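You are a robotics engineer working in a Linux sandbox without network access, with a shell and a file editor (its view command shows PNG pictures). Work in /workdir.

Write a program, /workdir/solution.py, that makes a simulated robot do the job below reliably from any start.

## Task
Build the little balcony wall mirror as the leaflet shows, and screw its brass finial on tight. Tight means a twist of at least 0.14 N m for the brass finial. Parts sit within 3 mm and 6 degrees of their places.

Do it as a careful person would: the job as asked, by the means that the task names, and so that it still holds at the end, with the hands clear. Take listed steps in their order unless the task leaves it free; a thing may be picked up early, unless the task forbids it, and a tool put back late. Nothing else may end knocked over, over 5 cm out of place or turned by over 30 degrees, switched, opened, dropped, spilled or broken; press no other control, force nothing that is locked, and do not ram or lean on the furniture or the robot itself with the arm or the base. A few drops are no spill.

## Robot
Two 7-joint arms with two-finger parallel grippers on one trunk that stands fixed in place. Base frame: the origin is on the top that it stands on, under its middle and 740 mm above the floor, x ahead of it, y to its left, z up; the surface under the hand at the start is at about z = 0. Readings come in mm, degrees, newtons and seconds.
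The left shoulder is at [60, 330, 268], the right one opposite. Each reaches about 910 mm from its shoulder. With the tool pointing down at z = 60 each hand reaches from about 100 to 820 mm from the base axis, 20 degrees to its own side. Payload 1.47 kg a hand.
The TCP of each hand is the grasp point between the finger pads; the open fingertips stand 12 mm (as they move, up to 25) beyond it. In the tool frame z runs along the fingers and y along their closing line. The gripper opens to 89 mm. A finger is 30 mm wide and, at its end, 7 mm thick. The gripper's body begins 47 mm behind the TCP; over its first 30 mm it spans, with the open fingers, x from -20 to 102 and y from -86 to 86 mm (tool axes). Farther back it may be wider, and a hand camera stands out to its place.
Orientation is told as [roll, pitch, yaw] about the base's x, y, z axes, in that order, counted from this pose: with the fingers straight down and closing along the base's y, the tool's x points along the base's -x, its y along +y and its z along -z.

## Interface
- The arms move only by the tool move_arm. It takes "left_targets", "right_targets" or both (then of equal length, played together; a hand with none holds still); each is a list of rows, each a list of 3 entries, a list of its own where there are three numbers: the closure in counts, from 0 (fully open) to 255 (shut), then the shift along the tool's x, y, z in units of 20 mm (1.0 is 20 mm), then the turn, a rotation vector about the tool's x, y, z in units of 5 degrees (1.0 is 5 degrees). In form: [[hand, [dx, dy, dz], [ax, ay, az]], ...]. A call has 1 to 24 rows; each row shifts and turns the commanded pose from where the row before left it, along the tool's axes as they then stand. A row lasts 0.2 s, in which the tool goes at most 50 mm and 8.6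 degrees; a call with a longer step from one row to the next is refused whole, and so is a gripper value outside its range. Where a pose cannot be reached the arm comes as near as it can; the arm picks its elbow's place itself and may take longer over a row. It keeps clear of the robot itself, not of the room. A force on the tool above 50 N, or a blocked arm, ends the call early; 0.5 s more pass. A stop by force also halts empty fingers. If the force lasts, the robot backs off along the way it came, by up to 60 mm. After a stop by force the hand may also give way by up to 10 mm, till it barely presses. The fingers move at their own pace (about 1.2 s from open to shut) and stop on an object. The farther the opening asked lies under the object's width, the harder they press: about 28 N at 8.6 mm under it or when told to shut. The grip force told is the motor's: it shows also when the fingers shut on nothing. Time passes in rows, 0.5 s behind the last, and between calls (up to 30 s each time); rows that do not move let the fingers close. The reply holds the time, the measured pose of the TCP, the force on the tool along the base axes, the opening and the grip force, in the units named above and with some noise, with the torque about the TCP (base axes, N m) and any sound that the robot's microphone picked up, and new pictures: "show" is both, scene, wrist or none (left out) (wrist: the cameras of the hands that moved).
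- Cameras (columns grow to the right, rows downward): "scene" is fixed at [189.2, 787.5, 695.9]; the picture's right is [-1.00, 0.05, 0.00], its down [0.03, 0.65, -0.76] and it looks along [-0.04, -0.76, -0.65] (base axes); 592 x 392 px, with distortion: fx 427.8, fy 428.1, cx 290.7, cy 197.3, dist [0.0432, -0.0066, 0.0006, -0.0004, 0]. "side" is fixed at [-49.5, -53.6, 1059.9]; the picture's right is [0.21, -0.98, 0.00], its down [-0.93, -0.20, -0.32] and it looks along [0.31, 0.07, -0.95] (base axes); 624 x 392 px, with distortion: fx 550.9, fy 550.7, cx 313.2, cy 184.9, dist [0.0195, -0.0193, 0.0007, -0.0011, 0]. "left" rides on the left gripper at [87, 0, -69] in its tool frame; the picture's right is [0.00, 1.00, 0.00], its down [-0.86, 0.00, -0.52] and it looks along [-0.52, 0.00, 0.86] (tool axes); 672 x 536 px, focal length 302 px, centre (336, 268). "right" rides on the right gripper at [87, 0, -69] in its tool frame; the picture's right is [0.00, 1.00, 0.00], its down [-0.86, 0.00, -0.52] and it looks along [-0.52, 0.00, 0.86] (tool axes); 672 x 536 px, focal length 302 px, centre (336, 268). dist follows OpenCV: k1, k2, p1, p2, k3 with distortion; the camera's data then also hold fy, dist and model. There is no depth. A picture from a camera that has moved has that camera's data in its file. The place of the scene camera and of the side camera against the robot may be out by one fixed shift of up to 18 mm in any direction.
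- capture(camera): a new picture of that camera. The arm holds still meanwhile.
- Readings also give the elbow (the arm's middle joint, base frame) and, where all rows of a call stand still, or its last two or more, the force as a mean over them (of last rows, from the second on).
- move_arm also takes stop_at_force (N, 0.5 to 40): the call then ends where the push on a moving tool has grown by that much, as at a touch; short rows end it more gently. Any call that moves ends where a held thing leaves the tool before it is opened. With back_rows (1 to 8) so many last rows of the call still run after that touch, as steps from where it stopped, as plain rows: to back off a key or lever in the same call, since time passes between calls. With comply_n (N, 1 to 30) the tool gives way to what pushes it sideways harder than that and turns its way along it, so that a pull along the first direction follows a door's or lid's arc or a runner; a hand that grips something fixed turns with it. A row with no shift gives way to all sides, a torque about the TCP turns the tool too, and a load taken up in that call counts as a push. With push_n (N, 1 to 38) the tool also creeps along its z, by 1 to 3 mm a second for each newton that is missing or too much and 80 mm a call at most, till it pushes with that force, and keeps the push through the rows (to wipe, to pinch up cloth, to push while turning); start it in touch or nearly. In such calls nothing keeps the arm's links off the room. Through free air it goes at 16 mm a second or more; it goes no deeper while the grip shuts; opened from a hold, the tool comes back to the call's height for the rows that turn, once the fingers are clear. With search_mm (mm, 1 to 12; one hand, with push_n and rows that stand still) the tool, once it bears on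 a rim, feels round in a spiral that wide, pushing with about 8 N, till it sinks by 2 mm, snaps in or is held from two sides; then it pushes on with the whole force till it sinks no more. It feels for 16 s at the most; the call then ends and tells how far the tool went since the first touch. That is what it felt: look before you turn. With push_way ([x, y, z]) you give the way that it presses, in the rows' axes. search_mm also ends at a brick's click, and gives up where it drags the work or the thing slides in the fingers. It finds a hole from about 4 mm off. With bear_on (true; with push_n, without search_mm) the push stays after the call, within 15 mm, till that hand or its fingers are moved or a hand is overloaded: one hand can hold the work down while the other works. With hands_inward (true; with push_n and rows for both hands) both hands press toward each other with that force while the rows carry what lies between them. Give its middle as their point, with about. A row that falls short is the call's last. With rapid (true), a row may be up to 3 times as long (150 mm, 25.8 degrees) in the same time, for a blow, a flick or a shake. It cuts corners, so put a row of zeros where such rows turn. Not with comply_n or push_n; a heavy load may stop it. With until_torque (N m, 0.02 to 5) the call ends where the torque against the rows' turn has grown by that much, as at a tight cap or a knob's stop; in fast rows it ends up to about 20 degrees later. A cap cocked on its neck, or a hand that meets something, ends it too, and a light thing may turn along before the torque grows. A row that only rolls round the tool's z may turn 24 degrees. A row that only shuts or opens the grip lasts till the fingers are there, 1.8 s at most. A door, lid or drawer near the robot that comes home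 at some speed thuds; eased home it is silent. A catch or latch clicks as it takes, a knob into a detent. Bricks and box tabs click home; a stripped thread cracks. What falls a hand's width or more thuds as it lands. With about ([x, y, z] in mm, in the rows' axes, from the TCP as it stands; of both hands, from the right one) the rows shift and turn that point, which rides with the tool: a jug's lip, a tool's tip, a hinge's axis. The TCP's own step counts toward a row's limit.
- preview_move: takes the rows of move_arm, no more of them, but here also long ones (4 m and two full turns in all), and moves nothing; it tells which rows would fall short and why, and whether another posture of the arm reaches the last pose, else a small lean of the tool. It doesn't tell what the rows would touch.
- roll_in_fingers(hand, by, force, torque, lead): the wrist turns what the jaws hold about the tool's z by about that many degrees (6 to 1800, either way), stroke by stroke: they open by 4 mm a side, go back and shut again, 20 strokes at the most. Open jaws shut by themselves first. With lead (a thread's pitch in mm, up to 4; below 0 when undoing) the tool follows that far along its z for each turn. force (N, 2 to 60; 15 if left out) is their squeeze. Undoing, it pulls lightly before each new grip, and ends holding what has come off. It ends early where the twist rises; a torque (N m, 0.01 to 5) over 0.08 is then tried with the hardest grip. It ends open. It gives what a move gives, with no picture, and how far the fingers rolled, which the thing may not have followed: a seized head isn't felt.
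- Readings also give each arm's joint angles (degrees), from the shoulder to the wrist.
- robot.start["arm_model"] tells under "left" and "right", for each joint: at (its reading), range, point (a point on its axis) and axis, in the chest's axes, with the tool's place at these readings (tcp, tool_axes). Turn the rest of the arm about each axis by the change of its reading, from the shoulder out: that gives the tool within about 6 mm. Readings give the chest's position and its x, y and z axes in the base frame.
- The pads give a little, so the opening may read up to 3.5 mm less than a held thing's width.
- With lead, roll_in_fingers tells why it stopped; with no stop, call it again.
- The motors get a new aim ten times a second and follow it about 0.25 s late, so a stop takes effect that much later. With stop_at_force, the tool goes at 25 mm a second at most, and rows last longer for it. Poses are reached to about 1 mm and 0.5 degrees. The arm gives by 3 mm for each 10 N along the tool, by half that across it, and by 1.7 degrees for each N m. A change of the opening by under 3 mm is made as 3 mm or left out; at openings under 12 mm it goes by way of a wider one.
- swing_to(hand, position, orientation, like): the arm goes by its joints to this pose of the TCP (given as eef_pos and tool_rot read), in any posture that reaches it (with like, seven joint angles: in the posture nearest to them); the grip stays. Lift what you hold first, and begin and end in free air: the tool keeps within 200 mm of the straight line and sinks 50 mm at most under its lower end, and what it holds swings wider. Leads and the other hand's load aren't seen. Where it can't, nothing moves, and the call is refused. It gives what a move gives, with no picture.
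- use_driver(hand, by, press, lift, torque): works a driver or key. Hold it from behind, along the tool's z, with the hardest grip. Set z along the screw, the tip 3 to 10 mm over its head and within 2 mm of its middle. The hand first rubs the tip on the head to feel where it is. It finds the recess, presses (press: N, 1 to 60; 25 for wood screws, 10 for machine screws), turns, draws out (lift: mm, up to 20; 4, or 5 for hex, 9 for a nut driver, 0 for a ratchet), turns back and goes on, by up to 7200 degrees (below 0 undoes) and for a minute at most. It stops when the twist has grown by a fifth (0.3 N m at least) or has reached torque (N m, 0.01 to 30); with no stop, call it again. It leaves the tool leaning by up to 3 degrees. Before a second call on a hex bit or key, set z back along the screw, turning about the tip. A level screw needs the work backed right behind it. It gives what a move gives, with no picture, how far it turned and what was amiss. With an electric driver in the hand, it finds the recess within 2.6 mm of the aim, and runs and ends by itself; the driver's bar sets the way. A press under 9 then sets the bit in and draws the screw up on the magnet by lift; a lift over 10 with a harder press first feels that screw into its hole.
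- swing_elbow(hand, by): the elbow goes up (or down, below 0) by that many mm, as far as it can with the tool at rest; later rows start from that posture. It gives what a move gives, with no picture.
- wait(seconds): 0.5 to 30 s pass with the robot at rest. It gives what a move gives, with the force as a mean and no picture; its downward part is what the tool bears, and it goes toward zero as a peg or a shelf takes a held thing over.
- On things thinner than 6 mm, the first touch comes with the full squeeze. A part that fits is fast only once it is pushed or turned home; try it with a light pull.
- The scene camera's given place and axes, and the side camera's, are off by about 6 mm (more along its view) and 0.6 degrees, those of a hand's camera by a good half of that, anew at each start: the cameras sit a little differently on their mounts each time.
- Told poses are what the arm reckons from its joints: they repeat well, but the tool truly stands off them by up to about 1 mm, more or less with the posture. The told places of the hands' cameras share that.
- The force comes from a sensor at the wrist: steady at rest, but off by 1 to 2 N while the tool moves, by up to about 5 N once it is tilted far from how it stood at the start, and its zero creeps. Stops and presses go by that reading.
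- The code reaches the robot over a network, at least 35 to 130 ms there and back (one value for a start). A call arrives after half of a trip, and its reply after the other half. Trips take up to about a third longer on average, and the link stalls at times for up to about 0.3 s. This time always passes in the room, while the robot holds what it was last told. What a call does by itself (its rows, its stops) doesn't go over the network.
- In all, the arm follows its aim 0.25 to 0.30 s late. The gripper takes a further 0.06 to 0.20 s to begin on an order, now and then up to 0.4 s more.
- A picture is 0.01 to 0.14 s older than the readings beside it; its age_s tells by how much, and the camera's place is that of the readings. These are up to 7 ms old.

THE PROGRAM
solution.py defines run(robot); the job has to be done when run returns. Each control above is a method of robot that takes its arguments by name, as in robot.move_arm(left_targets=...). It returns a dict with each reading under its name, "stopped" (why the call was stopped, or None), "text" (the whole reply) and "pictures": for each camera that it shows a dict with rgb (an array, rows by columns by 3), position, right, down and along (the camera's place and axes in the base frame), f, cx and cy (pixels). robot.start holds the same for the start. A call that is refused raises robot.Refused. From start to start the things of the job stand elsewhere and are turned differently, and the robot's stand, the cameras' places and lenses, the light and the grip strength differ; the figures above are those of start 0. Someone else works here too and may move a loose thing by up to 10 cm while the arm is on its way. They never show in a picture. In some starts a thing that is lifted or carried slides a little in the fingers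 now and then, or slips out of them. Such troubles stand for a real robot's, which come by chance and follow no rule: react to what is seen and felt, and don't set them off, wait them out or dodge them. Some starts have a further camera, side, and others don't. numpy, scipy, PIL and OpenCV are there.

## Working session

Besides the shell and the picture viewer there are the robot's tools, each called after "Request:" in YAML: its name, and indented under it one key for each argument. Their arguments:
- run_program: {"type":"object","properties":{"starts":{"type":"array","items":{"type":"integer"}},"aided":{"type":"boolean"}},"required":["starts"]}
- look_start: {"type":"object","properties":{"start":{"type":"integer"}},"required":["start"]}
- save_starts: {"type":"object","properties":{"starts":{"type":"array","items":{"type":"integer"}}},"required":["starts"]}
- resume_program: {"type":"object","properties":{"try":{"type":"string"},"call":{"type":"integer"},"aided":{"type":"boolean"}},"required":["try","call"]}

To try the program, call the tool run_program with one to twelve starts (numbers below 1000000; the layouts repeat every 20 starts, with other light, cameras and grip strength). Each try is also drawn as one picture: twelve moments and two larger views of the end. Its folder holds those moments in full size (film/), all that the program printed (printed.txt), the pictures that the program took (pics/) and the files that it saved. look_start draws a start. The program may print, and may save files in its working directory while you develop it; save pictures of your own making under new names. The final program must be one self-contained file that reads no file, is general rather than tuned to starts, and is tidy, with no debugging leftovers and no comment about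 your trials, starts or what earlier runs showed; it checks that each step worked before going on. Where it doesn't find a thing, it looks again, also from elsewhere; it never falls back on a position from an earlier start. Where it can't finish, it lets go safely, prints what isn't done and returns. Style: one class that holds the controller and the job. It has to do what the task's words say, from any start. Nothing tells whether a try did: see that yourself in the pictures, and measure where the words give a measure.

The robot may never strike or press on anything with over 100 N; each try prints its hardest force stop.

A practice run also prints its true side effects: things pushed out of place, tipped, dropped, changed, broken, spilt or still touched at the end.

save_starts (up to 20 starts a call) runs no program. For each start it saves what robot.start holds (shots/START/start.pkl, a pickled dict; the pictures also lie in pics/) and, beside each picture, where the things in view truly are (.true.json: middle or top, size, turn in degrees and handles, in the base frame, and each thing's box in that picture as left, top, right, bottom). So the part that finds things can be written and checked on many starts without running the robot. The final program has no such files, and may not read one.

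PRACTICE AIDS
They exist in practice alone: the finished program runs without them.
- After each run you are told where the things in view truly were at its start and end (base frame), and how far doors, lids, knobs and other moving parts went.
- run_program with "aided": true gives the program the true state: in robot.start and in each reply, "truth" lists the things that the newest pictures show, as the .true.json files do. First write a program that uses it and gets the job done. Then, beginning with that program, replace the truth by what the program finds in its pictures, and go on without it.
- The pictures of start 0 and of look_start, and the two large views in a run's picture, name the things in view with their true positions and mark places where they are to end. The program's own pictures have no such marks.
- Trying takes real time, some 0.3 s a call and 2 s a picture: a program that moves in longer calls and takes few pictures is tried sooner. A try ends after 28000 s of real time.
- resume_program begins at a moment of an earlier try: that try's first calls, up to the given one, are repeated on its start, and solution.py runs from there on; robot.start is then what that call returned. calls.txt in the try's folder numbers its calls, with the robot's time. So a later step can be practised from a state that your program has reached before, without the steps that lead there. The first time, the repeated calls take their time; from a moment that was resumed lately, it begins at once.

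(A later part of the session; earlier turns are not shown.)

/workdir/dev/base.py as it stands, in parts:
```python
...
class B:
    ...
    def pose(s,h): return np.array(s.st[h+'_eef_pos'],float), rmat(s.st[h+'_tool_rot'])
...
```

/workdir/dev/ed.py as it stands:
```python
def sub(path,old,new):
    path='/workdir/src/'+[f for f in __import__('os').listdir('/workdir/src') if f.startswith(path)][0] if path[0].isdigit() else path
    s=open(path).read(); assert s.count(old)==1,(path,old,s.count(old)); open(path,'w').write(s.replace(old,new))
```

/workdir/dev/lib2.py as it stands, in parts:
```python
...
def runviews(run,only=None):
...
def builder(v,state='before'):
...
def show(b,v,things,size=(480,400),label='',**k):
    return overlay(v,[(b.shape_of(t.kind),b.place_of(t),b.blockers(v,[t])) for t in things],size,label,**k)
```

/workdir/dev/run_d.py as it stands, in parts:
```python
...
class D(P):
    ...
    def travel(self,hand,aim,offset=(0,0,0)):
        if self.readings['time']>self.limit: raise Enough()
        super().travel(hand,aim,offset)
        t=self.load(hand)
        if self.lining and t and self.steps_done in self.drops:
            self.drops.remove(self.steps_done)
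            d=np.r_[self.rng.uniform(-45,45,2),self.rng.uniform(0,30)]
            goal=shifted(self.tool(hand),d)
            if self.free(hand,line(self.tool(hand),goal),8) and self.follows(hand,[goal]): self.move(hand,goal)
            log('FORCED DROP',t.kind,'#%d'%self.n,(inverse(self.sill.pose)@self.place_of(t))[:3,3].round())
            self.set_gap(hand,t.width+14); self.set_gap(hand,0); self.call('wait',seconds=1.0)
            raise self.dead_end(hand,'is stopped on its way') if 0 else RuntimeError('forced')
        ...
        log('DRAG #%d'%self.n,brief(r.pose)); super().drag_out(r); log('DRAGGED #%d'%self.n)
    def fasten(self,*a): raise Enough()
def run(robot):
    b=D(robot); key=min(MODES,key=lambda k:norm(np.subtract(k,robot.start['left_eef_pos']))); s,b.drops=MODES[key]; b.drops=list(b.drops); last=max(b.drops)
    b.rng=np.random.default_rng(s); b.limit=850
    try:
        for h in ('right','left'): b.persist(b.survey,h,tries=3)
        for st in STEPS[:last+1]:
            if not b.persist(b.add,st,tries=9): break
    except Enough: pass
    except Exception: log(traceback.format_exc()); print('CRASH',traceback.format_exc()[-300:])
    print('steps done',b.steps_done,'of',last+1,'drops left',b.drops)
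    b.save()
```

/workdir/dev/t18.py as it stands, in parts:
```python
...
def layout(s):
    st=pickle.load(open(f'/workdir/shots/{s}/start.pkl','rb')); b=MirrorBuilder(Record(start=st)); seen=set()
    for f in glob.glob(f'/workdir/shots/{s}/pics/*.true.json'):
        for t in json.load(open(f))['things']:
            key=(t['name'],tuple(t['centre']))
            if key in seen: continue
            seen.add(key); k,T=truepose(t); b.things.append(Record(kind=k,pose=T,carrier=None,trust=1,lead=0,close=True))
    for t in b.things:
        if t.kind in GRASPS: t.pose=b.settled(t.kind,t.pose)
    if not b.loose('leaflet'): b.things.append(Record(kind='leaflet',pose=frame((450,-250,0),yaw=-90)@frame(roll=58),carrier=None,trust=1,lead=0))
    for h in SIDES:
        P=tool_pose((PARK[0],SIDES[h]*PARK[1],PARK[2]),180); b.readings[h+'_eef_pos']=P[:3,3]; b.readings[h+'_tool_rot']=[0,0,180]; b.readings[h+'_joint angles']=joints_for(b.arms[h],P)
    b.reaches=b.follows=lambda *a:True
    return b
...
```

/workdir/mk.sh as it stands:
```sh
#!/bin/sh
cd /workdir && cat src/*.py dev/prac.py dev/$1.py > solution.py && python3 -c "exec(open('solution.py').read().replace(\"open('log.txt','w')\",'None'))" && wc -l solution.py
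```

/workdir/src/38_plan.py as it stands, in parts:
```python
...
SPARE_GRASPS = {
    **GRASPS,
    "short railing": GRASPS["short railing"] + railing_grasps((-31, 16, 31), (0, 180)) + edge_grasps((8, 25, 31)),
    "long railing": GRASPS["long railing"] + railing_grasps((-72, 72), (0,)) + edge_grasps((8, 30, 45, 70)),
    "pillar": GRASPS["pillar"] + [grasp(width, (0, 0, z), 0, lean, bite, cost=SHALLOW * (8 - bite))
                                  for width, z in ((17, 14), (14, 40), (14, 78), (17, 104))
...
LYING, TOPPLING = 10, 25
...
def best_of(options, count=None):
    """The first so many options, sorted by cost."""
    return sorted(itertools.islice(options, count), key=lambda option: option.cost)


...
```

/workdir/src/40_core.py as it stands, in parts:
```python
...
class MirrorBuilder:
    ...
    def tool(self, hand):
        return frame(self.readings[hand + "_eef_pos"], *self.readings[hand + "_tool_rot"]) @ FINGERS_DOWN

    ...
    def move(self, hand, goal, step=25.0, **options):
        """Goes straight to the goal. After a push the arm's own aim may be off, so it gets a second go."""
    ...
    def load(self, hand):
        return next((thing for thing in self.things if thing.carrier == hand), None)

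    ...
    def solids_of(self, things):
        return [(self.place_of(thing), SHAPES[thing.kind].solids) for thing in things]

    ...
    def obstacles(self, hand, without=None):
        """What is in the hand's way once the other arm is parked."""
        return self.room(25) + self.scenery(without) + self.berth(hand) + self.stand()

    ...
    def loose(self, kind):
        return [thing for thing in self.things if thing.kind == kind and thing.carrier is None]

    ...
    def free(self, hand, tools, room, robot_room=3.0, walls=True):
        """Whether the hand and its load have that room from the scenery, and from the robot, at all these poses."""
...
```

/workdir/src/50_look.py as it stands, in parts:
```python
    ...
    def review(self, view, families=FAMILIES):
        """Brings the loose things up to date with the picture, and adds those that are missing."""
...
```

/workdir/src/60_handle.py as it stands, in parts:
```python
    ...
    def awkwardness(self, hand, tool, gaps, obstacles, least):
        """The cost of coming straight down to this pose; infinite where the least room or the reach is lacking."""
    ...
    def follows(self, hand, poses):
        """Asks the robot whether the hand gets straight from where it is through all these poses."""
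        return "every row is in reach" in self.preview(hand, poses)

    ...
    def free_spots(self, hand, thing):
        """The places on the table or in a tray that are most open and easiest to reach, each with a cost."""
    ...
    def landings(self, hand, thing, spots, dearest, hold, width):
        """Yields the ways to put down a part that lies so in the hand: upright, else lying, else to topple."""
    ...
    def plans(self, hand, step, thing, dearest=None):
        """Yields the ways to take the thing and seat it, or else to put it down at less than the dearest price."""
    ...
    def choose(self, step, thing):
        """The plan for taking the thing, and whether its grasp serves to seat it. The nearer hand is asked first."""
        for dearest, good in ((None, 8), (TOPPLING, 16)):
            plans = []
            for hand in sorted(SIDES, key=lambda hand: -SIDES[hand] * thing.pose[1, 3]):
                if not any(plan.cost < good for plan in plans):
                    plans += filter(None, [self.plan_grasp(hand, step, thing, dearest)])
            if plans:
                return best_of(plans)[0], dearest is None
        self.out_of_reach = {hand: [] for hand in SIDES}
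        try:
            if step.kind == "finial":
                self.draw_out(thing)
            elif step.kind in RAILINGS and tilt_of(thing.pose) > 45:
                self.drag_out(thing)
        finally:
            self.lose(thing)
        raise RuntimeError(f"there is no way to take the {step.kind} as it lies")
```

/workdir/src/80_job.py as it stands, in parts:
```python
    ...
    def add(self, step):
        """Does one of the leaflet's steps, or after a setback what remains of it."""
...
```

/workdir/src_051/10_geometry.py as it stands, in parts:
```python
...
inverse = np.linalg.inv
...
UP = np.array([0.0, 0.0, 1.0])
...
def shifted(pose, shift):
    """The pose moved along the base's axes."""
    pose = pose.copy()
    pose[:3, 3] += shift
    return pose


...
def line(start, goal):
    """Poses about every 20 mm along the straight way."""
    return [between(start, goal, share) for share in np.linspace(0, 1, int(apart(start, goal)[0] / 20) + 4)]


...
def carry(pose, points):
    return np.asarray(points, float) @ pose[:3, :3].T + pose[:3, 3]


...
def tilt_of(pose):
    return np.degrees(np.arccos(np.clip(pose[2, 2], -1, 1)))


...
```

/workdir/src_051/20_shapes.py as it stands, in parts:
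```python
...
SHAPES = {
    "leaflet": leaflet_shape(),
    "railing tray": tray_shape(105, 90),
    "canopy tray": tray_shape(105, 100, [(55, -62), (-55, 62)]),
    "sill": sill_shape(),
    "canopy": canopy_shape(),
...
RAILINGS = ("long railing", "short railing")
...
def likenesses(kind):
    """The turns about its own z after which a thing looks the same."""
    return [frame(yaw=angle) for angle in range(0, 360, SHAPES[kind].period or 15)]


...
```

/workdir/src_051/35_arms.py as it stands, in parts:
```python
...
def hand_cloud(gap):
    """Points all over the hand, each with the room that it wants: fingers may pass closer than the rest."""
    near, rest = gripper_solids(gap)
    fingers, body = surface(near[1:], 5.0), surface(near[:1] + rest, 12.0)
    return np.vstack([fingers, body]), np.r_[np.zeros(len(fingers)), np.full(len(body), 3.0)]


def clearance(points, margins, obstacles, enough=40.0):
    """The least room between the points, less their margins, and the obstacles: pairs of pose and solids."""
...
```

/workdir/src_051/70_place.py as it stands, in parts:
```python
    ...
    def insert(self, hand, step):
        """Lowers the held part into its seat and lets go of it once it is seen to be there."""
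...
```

```bash
cd /workdir; cat > dev/t84.py <<'E'
exec(open('/workdir/dev/lib2.py').read())
V=runviews('054_start9'); kind='pillar'; step=3; ims=[]
for n in (296,318):
    v=V[n]; b=builder(v); b.things=[t for t in b.things if t.kind!=kind or t.carrier=='sill']
    for t in b.things: t.close=True
    b.upset.add(kind); b.dropped=kind; b.table_end=-700; b.steps_done=step
    b.review(v,[(kind,)]); ims.append(show(b,v,[t for t in b.things if t.kind in('pillar','canopy tray','sill','dome')],(672,536),full=True))
    for t in b.loose(kind):
        print(n,t.pose[:3,3],t.pose[:3,2]); h='left'; obstacles=b.obstacles(h,t); spots=b.free_spots(h,t)
        for c in SPARE_GRASPS[kind]:
            tools=[t.pose@k@c.tool for k in likenesses(kind)]; tools=[x for x in tools if abs(x[2,1])<0.1 and x[2,2]<-0.4]
            if not tools: continue
            pts,mg=hand_cloud(c.width+16); own=clearance(carry(tools[0],pts),0.0,b.solids_of([t]))
            rooms=[min((clearance(carry(tools[0],hand_cloud(g)[0])+UP*r,hand_cloud(g)[1],[o]),i) for i,o in enumerate(obstacles) for g in (c.width,c.width+16)) for r in (0,35)]
            aw=b.awkwardness(h,tools[0],(c.width,c.width+16),obstacles,0.7)
            print('  ',c.tool[:3,3].round(),len(tools),'own %.1f'%own,[(round(a,1),i) for a,i in rooms],'%.1f'%aw,aw<99 and len(best_of(b.landings(h,t,spots,TOPPLING,inverse(c.tool),c.width),1)))
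print([x.kind for x in b.things])
cv2.imwrite('pics/a.png',np.hstack(ims))
E
python dev/t84.py 2>&1 | sed 's/np.float64//g' | cut -c1-150 | head -120
```

```text
296 [ 280.64 -166.78   13.78] [-0.18  0.98  0.08]
   [ -9.   0. 120.] 1 own 8.0 [((-8.0), 10), ((-6.8), 10)] inf False
   [ -3.   0. 112.] 1 own 8.0 [((-8.3), 10), ((-6.5), 10)] inf False
   [  3.   0. 112.] 1 own 8.0 [((-53.0), 0), ((-18.0), 0)] inf False
   [  9.   0. 120.] 1 own 8.0 [((-27.8), 0), ((-6.8), 10)] inf False
   [ 12.   0. 118.] 1 own 8.0 [((-6.9), 10), ((-7.9), 10)] inf False
   [ 14.   0. 116.] 1 own 8.0 [((-6.2), 10), ((-6.4), 10)] inf False
   [ 16.   0. 113.] 1 own 8.0 [((-6.8), 10), ((-6.8), 10)] inf False
   [ 17.   0. 110.] 1 own 8.0 [((-6.8), 10), ((-7.4), 10)] inf False
   [ 18.   0. 107.] 1 own 8.0 [((-7.9), 10), ((-4.5), 10)] inf False
   [ 18.   0. 104.] 1 own 8.1 [((-5.6), 10), ((-3.4), 10)] inf False
   [16.  0. 23.] 1 own 8.0 [((-4.8), 2), ((-1.7), 10)] inf False
   [19.  0. 25.] 1 own 8.0 [((-4.7), 2), ((-3.5), 10)] inf False
   [17.  0. 19.] 1 own 8.0 [((-4.7), 2), ((22.6), 3)] inf False
   [21.  0. 20.] 1 own 8.1 [((-4.3), 2), ((23.3), 10)] inf False
   [18.  0. 14.] 1 own 8.1 [((-4.1), 2), ((20.8), 2)] inf False
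   [22.  0. 14.] 1 own 8.2 [((-3.9), 2), ((23.8), 2)] inf False
   [17.  0.  9.] 1 own 8.0 [((-4.6), 2), ((19.2), 2)] inf False
   [21.  0.  8.] 1 own 8.1 [((-4.8), 2), ((21.3), 2)] inf False
   [16.  0.  5.] 1 own 8.0 [((-5.0), 2), ((19.3), 2)] inf False
   [19.  0.  3.] 1 own 8.0 [((-4.4), 2), ((20.0), 2)] inf False
   [16.  0. 49.] 1 own 8.1 [((-4.8), 10), ((-6.4), 10)] inf False
   [19.  0. 51.] 1 own 8.3 [((-4.7), 10), ((-7.0), 10)] inf False
   [17.  0. 45.] 1 own 8.2 [((-7.0), 10), ((-1.7), 10)] inf False
   [21.  0. 46.] 1 own 8.3 [((-4.6), 10), ((-0.9), 10)] inf False
   [18.  0. 40.] 1 own 8.4 [((-2.6), 2), ((20.6), 3)] inf False
   [22.  0. 40.] 1 own 8.5 [((-2.1), 2), ((24.5), 3)] inf False
   [17.  0. 35.] 1 own 8.3 [((-2.4), 2), ((21.0), 3)] inf False
   [21.  0. 34.] 1 own 8.2 [((-2.4), 2), ((24.7), 3)] inf False
   [16.  0. 31.] 1 own 7.1 [((-3.2), 2), ((19.1), 3)] inf False
   [19.  0. 29.] 1 own 7.1 [((-2.4), 2), ((22.6), 3)] inf False
   [16.  0. 87.] 1 own 7.1 [((-6.8), 10), ((-7.6), 10)] inf False
   [19.  0. 89.] 1 own 7.1 [((-6.6), 10), ((-5.8), 10)] inf False
   [17.  0. 83.] 1 own 8.3 [((-7.2), 10), ((-7.1), 10)] inf False
   [21.  0. 84.] 1 own 8.2 [((-6.5), 10), ((-4.7), 10)] inf False
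   [18.  0. 78.] 1 own 8.4 [((-4.9), 10), ((-2.4), 10)] inf False
   [22.  0. 78.] 1 own 8.5 [((-6.1), 10), ((-2.7), 10)] inf False
   [17.  0. 73.] 1 own 8.2 [((-1.2), 6), ((14.3), 10)] inf False
   [21.  0. 72.] 1 own 8.3 [((-0.2), 3), ((15.6), 10)] inf False
   [16.  0. 69.] 1 own 8.1 [((-2.1), 6), ((16.9), 3)] inf False
   [19.  0. 67.] 1 own 8.3 [((-0.9), 3), ((19.4), 3)] inf False
   [ 16.   0. 113.] 1 own 8.0 [((-6.8), 10), ((-6.8), 10)] inf False
   [ 19.   0. 115.] 1 own 8.0 [((-7.4), 10), ((-5.3), 10)] inf False
   [ 17.   0. 109.] 1 own 8.0 [((-6.7), 10), ((-5.0), 10)] inf False
   [ 21.   0. 110.] 1 own 8.1 [((-4.9), 10), ((-4.9), 10)] inf False
   [ 18.   0. 104.] 1 own 8.1 [((-5.6), 10), ((-3.4), 10)] inf False
   [ 22.   0. 104.] 1 own 8.2 [((-7.4), 10), ((-3.7), 10)] inf False
   [17.  0. 99.] 1 own 8.0 [((-5.1), 10), ((-2.4), 10)] inf False
   [21.  0. 98.] 1 own 8.1 [((-5.0), 10), ((-1.7), 10)] inf False
   [16.  0. 95.] 1 own 8.0 [((4.4), 10), ((16.7), 9)] 5.4 0
   [19.  0. 93.] 1 own 8.0 [((4.8), 6), ((20.5), 9)] 5.2 0
318 [ 282.58 -166.27   14.7 ] [-0.27  0.96  0.  ]
   [ -9.   0. 120.] 1 own 8.0 [((-8.9), 11), ((-6.9), 10)] inf False
   [  9.   0. 120.] 1 own 8.0 [((-44.6), 0), ((-9.6), 0)] inf False
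   [ 12.   0. 118.] 1 own 8.0 [((-22.2), 0), ((-6.8), 10)] inf False
   [ 14.   0. 116.] 1 own 8.0 [((-6.8), 10), ((-7.5), 10)] inf False
   [ 16.   0. 113.] 1 own 8.0 [((-7.4), 10), ((-6.8), 10)] inf False
   [ 17.   0. 110.] 1 own 8.0 [((-6.7), 10), ((-6.7), 10)] inf False
   [ 18.   0. 107.] 1 own 8.0 [((-6.7), 10), ((-6.7), 10)] inf False
   [ 18.   0. 104.] 1 own 8.1 [((-7.5), 10), ((-1.7), 10)] inf False
   [16.  0. 23.] 1 own 8.0 [((-5.8), 9), ((5.1), 10)] inf False
   [19.  0. 25.] 1 own 8.0 [((-5.2), 9), ((1.2), 10)] inf False
   [17.  0. 19.] 1 own 8.0 [((-4.5), 2), ((15.2), 10)] inf False
   [21.  0. 20.] 1 own 8.1 [((-4.0), 2), ((15.0), 10)] inf False
   [18.  0. 14.] 1 own 8.1 [((-3.6), 2), ((21.1), 2)] inf False
   [22.  0. 14.] 1 own 8.2 [((-2.9), 2), ((24.4), 2)] inf False
   [17.  0.  9.] 1 own 8.0 [((-4.6), 2), ((19.4), 2)] inf False
   [21.  0.  8.] 1 own 8.1 [((-4.9), 2), ((21.7), 2)] inf False
   [16.  0.  5.] 1 own 8.0 [((-4.6), 2), ((19.4), 2)] inf False
   [19.  0.  3.] 1 own 8.0 [((-4.7), 2), ((20.3), 2)] inf False
   [16.  0. 49.] 1 own 8.1 [((-8.2), 11), ((-6.3), 10)] inf False
   [19.  0. 51.] 1 own 8.3 [((-8.8), 11), ((-6.2), 10)] inf False
   [17.  0. 45.] 1 own 8.2 [((-4.0), 3), ((-4.6), 10)] inf False
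   [21.  0. 46.] 1 own 8.3 [((-4.1), 3), ((-5.9), 10)] inf False
   [18.  0. 40.] 1 own 8.4 [((-3.0), 3), ((15.3), 10)] inf False
   [22.  0. 40.] 1 own 8.5 [((-3.0), 3), ((18.0), 10)] inf False
   [17.  0. 35.] 1 own 8.3 [((-2.9), 3), ((19.0), 3)] inf False
   [21.  0. 34.] 1 own 8.2 [((-1.9), 3), ((22.8), 3)] inf False
   [16.  0. 31.] 1 own 7.1 [((-3.9), 2), ((18.4), 3)] inf False
   [19.  0. 29.] 1 own 7.1 [((-1.9), 2), ((22.1), 3)] inf False
   [16.  0. 87.] 1 own 7.1 [((-6.8), 10), ((-6.7), 10)] inf False
   [19.  0. 89.] 1 own 7.1 [((-6.8), 10), ((-6.7), 10)] inf False
   [17.  0. 83.] 1 own 8.3 [((-6.8), 10), ((-7.0), 10)] inf False
   [21.  0. 84.] 1 own 8.2 [((-6.8), 10), ((-6.6), 10)] inf False
   [18.  0. 78.] 1 own 8.4 [((-7.5), 10), ((-0.2), 10)] inf False
   [22.  0. 78.] 1 own 8.5 [((-3.8), 3), ((-0.2), 10)] inf False
   [17.  0. 73.] 1 own 8.2 [((-4.3), 3), ((5.4), 10)] inf False
   [21.  0. 72.] 1 own 8.3 [((-4.3), 3), ((6.3), 10)] inf False
   [16.  0. 69.] 1 own 8.1 [((-5.0), 3), ((10.8), 3)] inf False
   [19.  0. 67.] 1 own 8.3 [((-5.0), 3), ((14.0), 3)] inf False
   [ 16.   0. 113.] 1 own 8.0 [((-7.4), 10), ((-6.8), 10)] inf False
   [ 19.   0. 115.] 1 own 8.0 [((-6.7), 10), ((-6.6), 10)] inf False
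   [ 17.   0. 109.] 1 own 8.0 [((-6.8), 10), ((-6.4), 10)] inf False
   [ 21.   0. 110.] 1 own 8.1 [((-6.2), 10), ((-6.5), 10)] inf False
   [ 18.   0. 104.] 1 own 8.1 [((-7.5), 10), ((-1.7), 10)] inf False
   [ 22.   0. 104.] 1 own 8.2 [((-6.4), 10), ((-1.7), 10)] inf False
   [17.  0. 99.] 1 own 8.0 [((-6.0), 10), ((-1.6), 10)] inf False
   [21.  0. 98.] 1 own 8.1 [((-2.1), 10), ((-1.7), 10)] inf False
   [16.  0. 95.] 1 own 8.0 [((-1.5), 10), ((9.3), 10)] inf False
   [19.  0. 93.] 1 own 8.0 [((0.1), 6), ((11.3), 10)] inf False
318 [261.88   0.32  18.64] [-0.9   0.12  0.43]
   [ -9.   0. 120.] 1 own 8.0 [((-27.7), 13), ((-27.7), 13)] inf False
   [ -3.   0. 112.] 1 own 8.0 [((-27.7), 13), ((-27.7), 13)] inf False
   [ -2.   0. 113.] 1 own 8.1 [((-28.0), 13), ((-28.0), 13)] inf False
   [  0.   0. 113.] 2 own 8.1 [((-27.8), 13), ((-27.8), 13)] inf False
   [  2.   0. 113.] 1 own 8.1 [((-28.0), 13), ((-28.0), 13)] inf False
   [  3.   0. 112.] 1 own 8.0 [((-27.7), 13), ((-27.7), 13)] inf False
   [  9.   0. 120.] 1 own 8.0 [((-27.7), 13), ((-27.7), 13)] inf False
   [ 12.   0. 118.] 1 own 8.0 [((-26.4), 13), ((-26.4), 13)] inf False
   [ 14.   0. 116.] 1 own 8.0 [((-12.4), 13), ((-3.3), 10)] inf False
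   [ 16.   0. 113.] 1 own 8.0 [((-3.8), 10), ((-3.7), 10)] inf False
   [ 17.   0. 110.] 1 own 8.0 [((-3.9), 10), ((-3.8), 10)] inf False
   [ 18.   0. 107.] 1 own 8.0 [((-4.9), 10), ((-3.6), 10)] inf False
   [ 18.   0. 104.] 1 own 8.1 [((-4.3), 10), ((-3.8), 10)] inf False
   [16.  0. 23.] 1 own 8.0 [((-6.2), 10), ((-5.0), 10)] inf False
   [19.  0. 25.] 1 own 8.0 [((-6.0), 10), ((-4.7), 10)] inf False
   [17.  0. 19.] 1 own 8.0 [((-7.4), 10), ((-5.0), 10)] inf False
   [21.  0. 20.] 1 own 8.1 [((-6.5), 10), ((-4.9), 10)] inf False
   [18.  0. 14.] 1 own 8.1 [((-7.3), 10), ((-4.9), 10)] inf False
   [22.  0. 14.] 1 own 8.2 [((-5.9), 10), ((-4.3), 10)] inf False
```

View /workdir/pics/a.png

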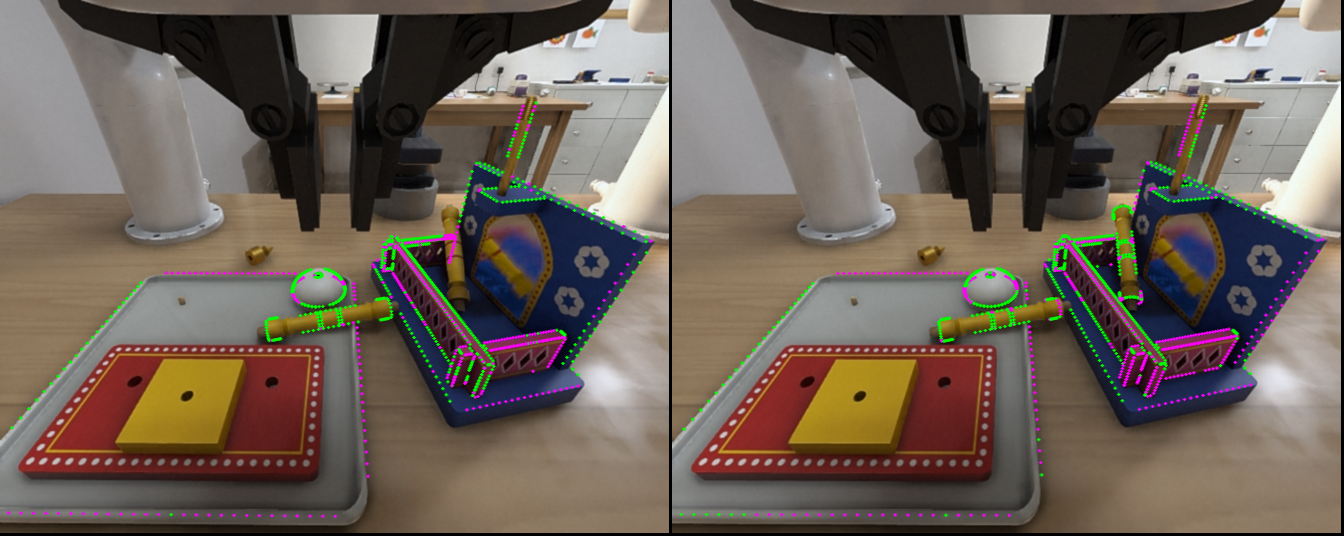

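```bash
cd /workdir; cat > /tmp/e.py <<'E'
import sys; sys.path.insert(0,'dev')
from ed import sub
sub('60','''((None, 8), (TOPPLING, 16)):''','''((None, 8), (TOPPLING if step.kind == "finial" else np.inf, 16)):''')
import pickle,re
modes={0:[0,1],4:[2],5:[0,0],2:[0,0,1],7:[0,1,1],13:[3,4]}
T={tuple(round(x) for x in pickle.load(open(f'shots/{s}/start.pkl','rb'))['left_eef_pos']):(s,m) for s,m in modes.items()}
s=open('dev/run_d.py').read().split('\n',1)[1]
s=s.replace("b.limit=850","b.limit=560; b.only_drag=s in (2,7)").replace("last=max(b.drops)","last=max(1,*b.drops)")
s=s.replace("    def fasten(","""    def plans(self,hand,step,thing,dearest=None):
        if self.only_drag and thing.kind in RAILINGS and tilt_of(thing.pose)>45 and carry(thing.pose,SHAPES[thing.kind].middle)[2]>10: return iter(())
        return super().plans(hand,step,thing,dearest)
    def fasten(""")
s=s.replace("if self.free(hand,line(self.tool(hand),goal),8) and self.follows(hand,[goal]): self.move(hand,goal)","if self.only_drag or self.steps_done>2:\n                goal=shifted(goal,UP*25)\n                if self.free(hand,line(self.tool(hand),goal)[1:],3) and self.follows(hand,[goal]): self.move(hand,goal)")
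open('dev/run_d.py','w').write('MODES=%r\n'%T+s)
E
python /tmp/e.py; ./mk.sh run_d
```

```text
2203 solution.py
```

Request:
run_program:
  starts: [0,4,5,2,7,13]
  aided: true

```text
start 0: the program ran to its end; ended at 572 s after 377 calls; force stops 0; side effects: none; picture: runs/055_start0/film.png
truly, at the start (base frame, mm): mirror wall sill middle [303.0, 4.0, 88.0], turned 111.0 degrees; short railing middle [266.0, 381.0, 24.0], turned -91.0 degrees; short railing middle [264.0, 285.0, 24.0], turned -91.0 degrees; long railing middle [325.0, 332.0, 24.0], turned -91.0 degrees; turned pillar middle [213.0, 375.0, 66.0], turned -91.0 degrees; turned pillar middle [211.0, 295.0, 66.0], turned -91.0 degrees; red canopy middle [356.0, -262.0, 16.0], turned -91.0 degrees; white dome middle [247.0, -237.0, 19.0], turned 76.0 degrees; brass finial middle [101.0, -181.0, 10.0], turned -151.0 degrees; balcony mirror leaflet middle [589.0, -231.0, 133.0], turned -95.0 degrees; canopy tray middle [317.0, -262.0, 7.0], turned -91.0 degrees; railing tray middle [270.0, 333.0, 8.0], turned -91.0 degrees
truly, at the end (base frame, mm): mirror wall sill middle [303.0, 4.0, 88.0], turned 112.0 degrees; short railing middle [332.0, -56.0, 30.0], turned -159.0 degrees; short railing middle [274.0, 216.0, 10.0], turned -1.0 degrees; long railing middle [325.0, 332.0, 24.0], turned -91.0 degrees; turned pillar middle [212.0, 375.0, 66.0], turned -91.0 degrees; turned pillar middle [211.0, 295.0, 66.0], turned -91.0 degrees; red canopy middle [356.0, -262.0, 16.0], turned -91.0 degrees; white dome middle [247.0, -237.0, 19.0], turned 76.0 degrees; brass finial middle [101.0, -181.0, 10.0], turned -151.0 degrees; railing tray middle [270.0, 333.0, 8.0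], turned -91.0 degrees
Setback: forced.
Setback: the short railing is not in its seat.
Setback: forced.
Setback: the short railing is not where it seems to be.
steps done 1 of 2 drops left []

start 4: the program ran to its end; ended at 268 s after 226 calls; force stops 0; side effects: none; picture: runs/055_start4/film.png
truly, at the start (base frame, mm): mirror wall sill middle [235.0, 5.0, 88.0], turned -115.0 degrees; short railing middle [310.0, 324.0, 24.0], turned -91.0 degrees; short railing middle [308.0, 228.0, 24.0], turned -91.0 degrees; long railing middle [369.0, 275.0, 24.0], turned -91.0 degrees; turned pillar middle [256.0, 317.0, 66.0], turned -91.0 degrees; turned pillar middle [255.0, 237.0, 66.0], turned -91.0 degrees; red canopy middle [298.0, -227.0, 16.0], turned 7.0 degrees; white dome middle [140.0, -251.0, 14.0], turned -164.0 degrees; brass finial middle [248.0, -305.0, 21.0], turned -90.0 degrees; railing tray middle [314.0, 276.0, 8.0], turned -91.0 degrees; balcony mirror leaflet middle [590.0, -204.0, 133.0], turned -98.0 degrees; canopy tray middle [310.0, -250.0, 7.0], turned -90.0 degrees
truly, at the end (base frame, mm): mirror wall sill middle [233.0, 5.0, 88.0], turned -115.0 degrees; short railing middle [200.0, -52.0, 30.0], turned -25.0 degrees; short railing middle [256.0, 67.0, 30.0], turned -25.0 degrees; long railing middle [206.0, 18.0, 30.0], turned -115.0 degrees; turned pillar middle [256.0, 317.0, 66.0], turned -91.0 degrees; turned pillar middle [255.0, 237.0, 66.0], turned -91.0 degrees; red canopy middle [298.0, -227.0, 16.0], turned 7.0 degrees; white dome middle [140.0, -251.0, 14.0], turned -164.0 degrees; brass finial middle [248.0, -305.0, 21.0], turned -90.0 degrees; canopy tray middle [310.0, -250.0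, 7.0], turned -90.0 degrees; railing tray middle [314.0, 276.0, 8.0], turned -91.0 degrees
Setback: the short railing does not go into its slot.
Setback: forced.
steps done 3 of 3 drops left []

start 5: the program ran to its end; ended at 306 s after 196 calls; force stops 0; side effects: none; picture: runs/055_start5/film.png
truly, at the start (base frame, mm): mirror wall sill middle [267.0, 106.0, 88.0], turned -175.0 degrees; short railing middle [270.0, 367.0, 24.0], turned -85.0 degrees; short railing middle [278.0, 271.0, 24.0], turned -85.0 degrees; long railing middle [334.0, 324.0, 24.0], turned -85.0 degrees; turned pillar middle [218.0, 355.0, 66.0], turned -85.0 degrees; turned pillar middle [224.0, 275.0, 66.0], turned -85.0 degrees; red canopy middle [349.0, -250.0, 16.0], turned -90.0 degrees; white dome middle [117.0, -194.0, 14.0], turned -102.0 degrees; brass finial middle [248.0, -305.0, 21.0], turned -90.0 degrees; railing tray middle [279.0, 320.0, 8.0], turned -85.0 degrees; balcony mirror leaflet middle [592.0, -225.0, 133.0], turned -96.0 degrees; canopy tray middle [310.0, -250.0, 7.0], turned -90.0 degrees
truly, at the end (base frame, mm): mirror wall sill middle [267.0, 106.0, 88.0], turned -175.0 degrees; short railing middle [307.0, 141.0, 21.0], turned -92.0 degrees; short railing middle [359.0, 146.0, 14.0], turned -85.0 degrees; long railing middle [334.0, 324.0, 24.0], turned -85.0 degrees; turned pillar middle [218.0, 355.0, 66.0], turned -85.0 degrees; turned pillar middle [224.0, 275.0, 66.0], turned -85.0 degrees; red canopy middle [349.0, -250.0, 16.0], turned -90.0 degrees; white dome middle [117.0, -194.0, 14.0], turned -102.0 degrees; brass finial middle [248.0, -305.0, 21.0], turned -90.0 degrees; railing tray middle [279.0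, 320.0, 8.0], turned -85.0 degrees; canopy tray middle [310.0, -250.0, 7.0], turned -90.0 degrees; balcony mirror leaflet middle [592.0, -225.0, 133.0], turned -96.0 degrees
Setback: forced.
Setback: the short railing is not in its seat.
Setback: the right hand is stopped on its way.
Setback: forced.
Setback: the short railing is not in its seat.
CRASH ad(hand).kind,'short %.1f'%r,'at',self.tool(hand)[:3,3].round(2).tolist(),'F',self.readings[hand+'_force'],'T',self.readings[hand+'_torque'],'#%d'%self.n); return r
                                                        ^^^^^^^^^^^^^^^^^^^^
AttributeError: 'NoneType' object has no attribute 'kind'

steps done 0 of 2 drops left []

start 2: the program ran to its end; ended at 217 s after 148 calls; force stops 0; side effects: jh side2 is still touched; picture: runs/055_start2/film.png
truly, at the start (base frame, mm): mirror wall sill middle [255.0, 89.0, 88.0], turned 79.0 degrees; short railing middle [250.0, 412.0, 24.0], turned -101.0 degrees; short railing middle [232.0, 318.0, 24.0], turned -101.0 degrees; long railing middle [300.0, 353.0, 24.0], turned -101.0 degrees; turned pillar middle [197.0, 414.0, 66.0], turned -101.0 degrees; turned pillar middle [182.0, 335.0, 66.0], turned -101.0 degrees; red canopy middle [304.0, -222.0, 16.0], turned -91.0 degrees; white dome middle [39.0, -208.0, 14.0], turned 51.0 degrees; brass finial middle [122.0, -160.0, 10.0], turned -119.0 degrees; balcony mirror leaflet middle [493.0, -254.0, 133.0], turned -94.0 degrees
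truly, at the end (base frame, mm): mirror wall sill middle [255.0, 89.0, 88.0], turned 79.0 degrees; short railing middle [266.0, 25.0, 37.0], turned 174.0 degrees; short railing middle [301.0, 186.0, 13.0], turned 165.0 degrees; long railing middle [300.0, 354.0, 24.0], turned -101.0 degrees; turned pillar middle [197.0, 414.0, 66.0], turned -101.0 degrees; turned pillar middle [182.0, 335.0, 66.0], turned -101.0 degrees; red canopy middle [304.0, -222.0, 16.0], turned -91.0 degrees; white dome middle [39.0, -208.0, 14.0], turned 51.0 degrees; brass finial middle [122.0, -160.0, 10.0], turned -119.0 degrees; railing tray middle [246.0, 364.0, 8.0], turned -101.0 degrees; canopy tray middle [265.0, -221.0, 7.0], turned -91.0 degrees
Setback: forced.
Setback: forced.
Setback: the short railing is not in its seat.
Setback: there is no way to take the short railing as it lies.
CRASH ad(hand).kind,'short %.1f'%r,'at',self.tool(hand)[:3,3].round(2).tolist(),'F',self.readings[hand+'_force'],'T',self.readings[hand+'_torque'],'#%d'%self.n); return r
                                                        ^^^^^^^^^^^^^^^^^^^^
AttributeError: 'NoneType' object has no attribute 'kind'

steps done 1 of 2 drops left [0]

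start 7: the program ran to its end; ended at 215 s after 167 calls; force stops 0; side effects: none; picture: runs/055_start7/film.png
truly, at the start (base frame, mm): mirror wall sill middle [333.0, 62.0, 88.0], turned 73.0 degrees; short railing middle [304.0, 351.0, 24.0], turned -103.0 degrees; short railing middle [282.0, 257.0, 24.0], turned -103.0 degrees; long railing middle [352.0, 290.0, 24.0], turned -103.0 degrees; turned pillar middle [251.0, 355.0, 66.0], turned -103.0 degrees; turned pillar middle [232.0, 277.0, 66.0], turned -103.0 degrees; red canopy middle [353.0, -187.0, 16.0], turned -90.0 degrees; white dome middle [39.0, -141.0, 14.0], turned -75.0 degrees; brass finial middle [59.0, -231.0, 10.0], turned -71.0 degrees; balcony mirror leaflet middle [549.0, -224.0, 133.0], turned -93.0 degrees; canopy tray middle [314.0, -187.0, 7.0], turned -90.0 degrees; railing tray middle [298.0, 303.0, 8.0], turned -103.0 degrees
truly, at the end (base frame, mm): mirror wall sill middle [334.0, 61.0, 88.0], turned 74.0 degrees; short railing middle [320.0, -4.0, 30.0], turned 163.0 degrees; short railing middle [358.0, 122.0, 30.0], turned 164.0 degrees; long railing middle [352.0, 290.0, 24.0], turned -103.0 degrees; turned pillar middle [251.0, 355.0, 66.0], turned -103.0 degrees; turned pillar middle [233.0, 277.0, 66.0], turned -103.0 degrees; red canopy middle [353.0, -187.0, 16.0], turned -90.0 degrees; white dome middle [39.0, -141.0, 14.0], turned -75.0 degrees; brass finial middle [59.0, -231.0, 10.0], turned -71.0 degrees; railing tray middle [299.0, 303.0, 8.0], turned -103.0 degrees; canopy tray middle [314.0, -187.0, 7.0], turned -90.0 degrees; balcony mirror leaflet middle [549.0, -224.0, 133.0], turned -93.0 degrees
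Setback: forced.
Setback: forced.
steps done 2 of 2 drops left [1]

start 13: the program ran to its end; ended at 561 s after 481 calls; force stops 0; side effects: none; picture: runs/055_start13/film.png
truly, at the start (base frame, mm): mirror wall sill middle [313.0, 100.0, 88.0], turned 93.0 degrees; short railing middle [259.0, 397.0, 24.0], turned -69.0 degrees; short railing middle [293.0, 308.0, 24.0], turned -69.0 degrees; long railing middle [332.0, 374.0, 24.0], turned -69.0 degrees; turned pillar middle [212.0, 371.0, 66.0], turned -69.0 degrees; turned pillar middle [240.0, 296.0, 66.0], turned -69.0 degrees; red canopy middle [329.0, -201.0, 16.0], turned -88.0 degrees; white dome middle [233.0, -158.0, 19.0], turned -88.0 degrees; brass finial middle [130.0, -155.0, 10.0], turned -165.0 degrees; balcony mirror leaflet middle [540.0, -247.0, 133.0], turned -90.0 degrees; canopy tray middle [290.0, -202.0, 7.0], turned -88.0 degrees; railing tray middle [280.0, 354.0, 8.0], turned -69.0 degrees
truly, at the end (base frame, mm): mirror wall sill middle [316.0, 98.0, 88.0], turned 93.0 degrees; short railing middle [317.0, 164.0, 30.0], turned -177.0 degrees; short railing middle [325.0, 32.0, 30.0], turned -177.0 degrees; long railing middle [345.0, 100.0, 30.0], turned -87.0 degrees; turned pillar middle [741.0, 208.0, 5.0], turned -180.0 degrees; turned pillar middle [326.0, 52.0, 68.0], turned -112.0 degrees; red canopy middle [329.0, -201.0, 16.0], turned -88.0 degrees; white dome middle [233.0, -158.0, 19.0], turned -88.0 degrees; brass finial middle [130.0, -155.0, 10.0], turned -165.0 degrees; balcony mirror leaflet middle [540.0, -247.0, 133.0], turned -90.0 degrees; canopy tray middle [290.0, -202.0, 7.0], turned -88.0 degrees
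Setback: forced.
Setback: forced.
Setback: the pillar is not in its seat.
Setback: the pillar is nowhere to be seen.
Setback: the pillar is nowhere to be seen.
steps done 4 of 5 drops left []
```

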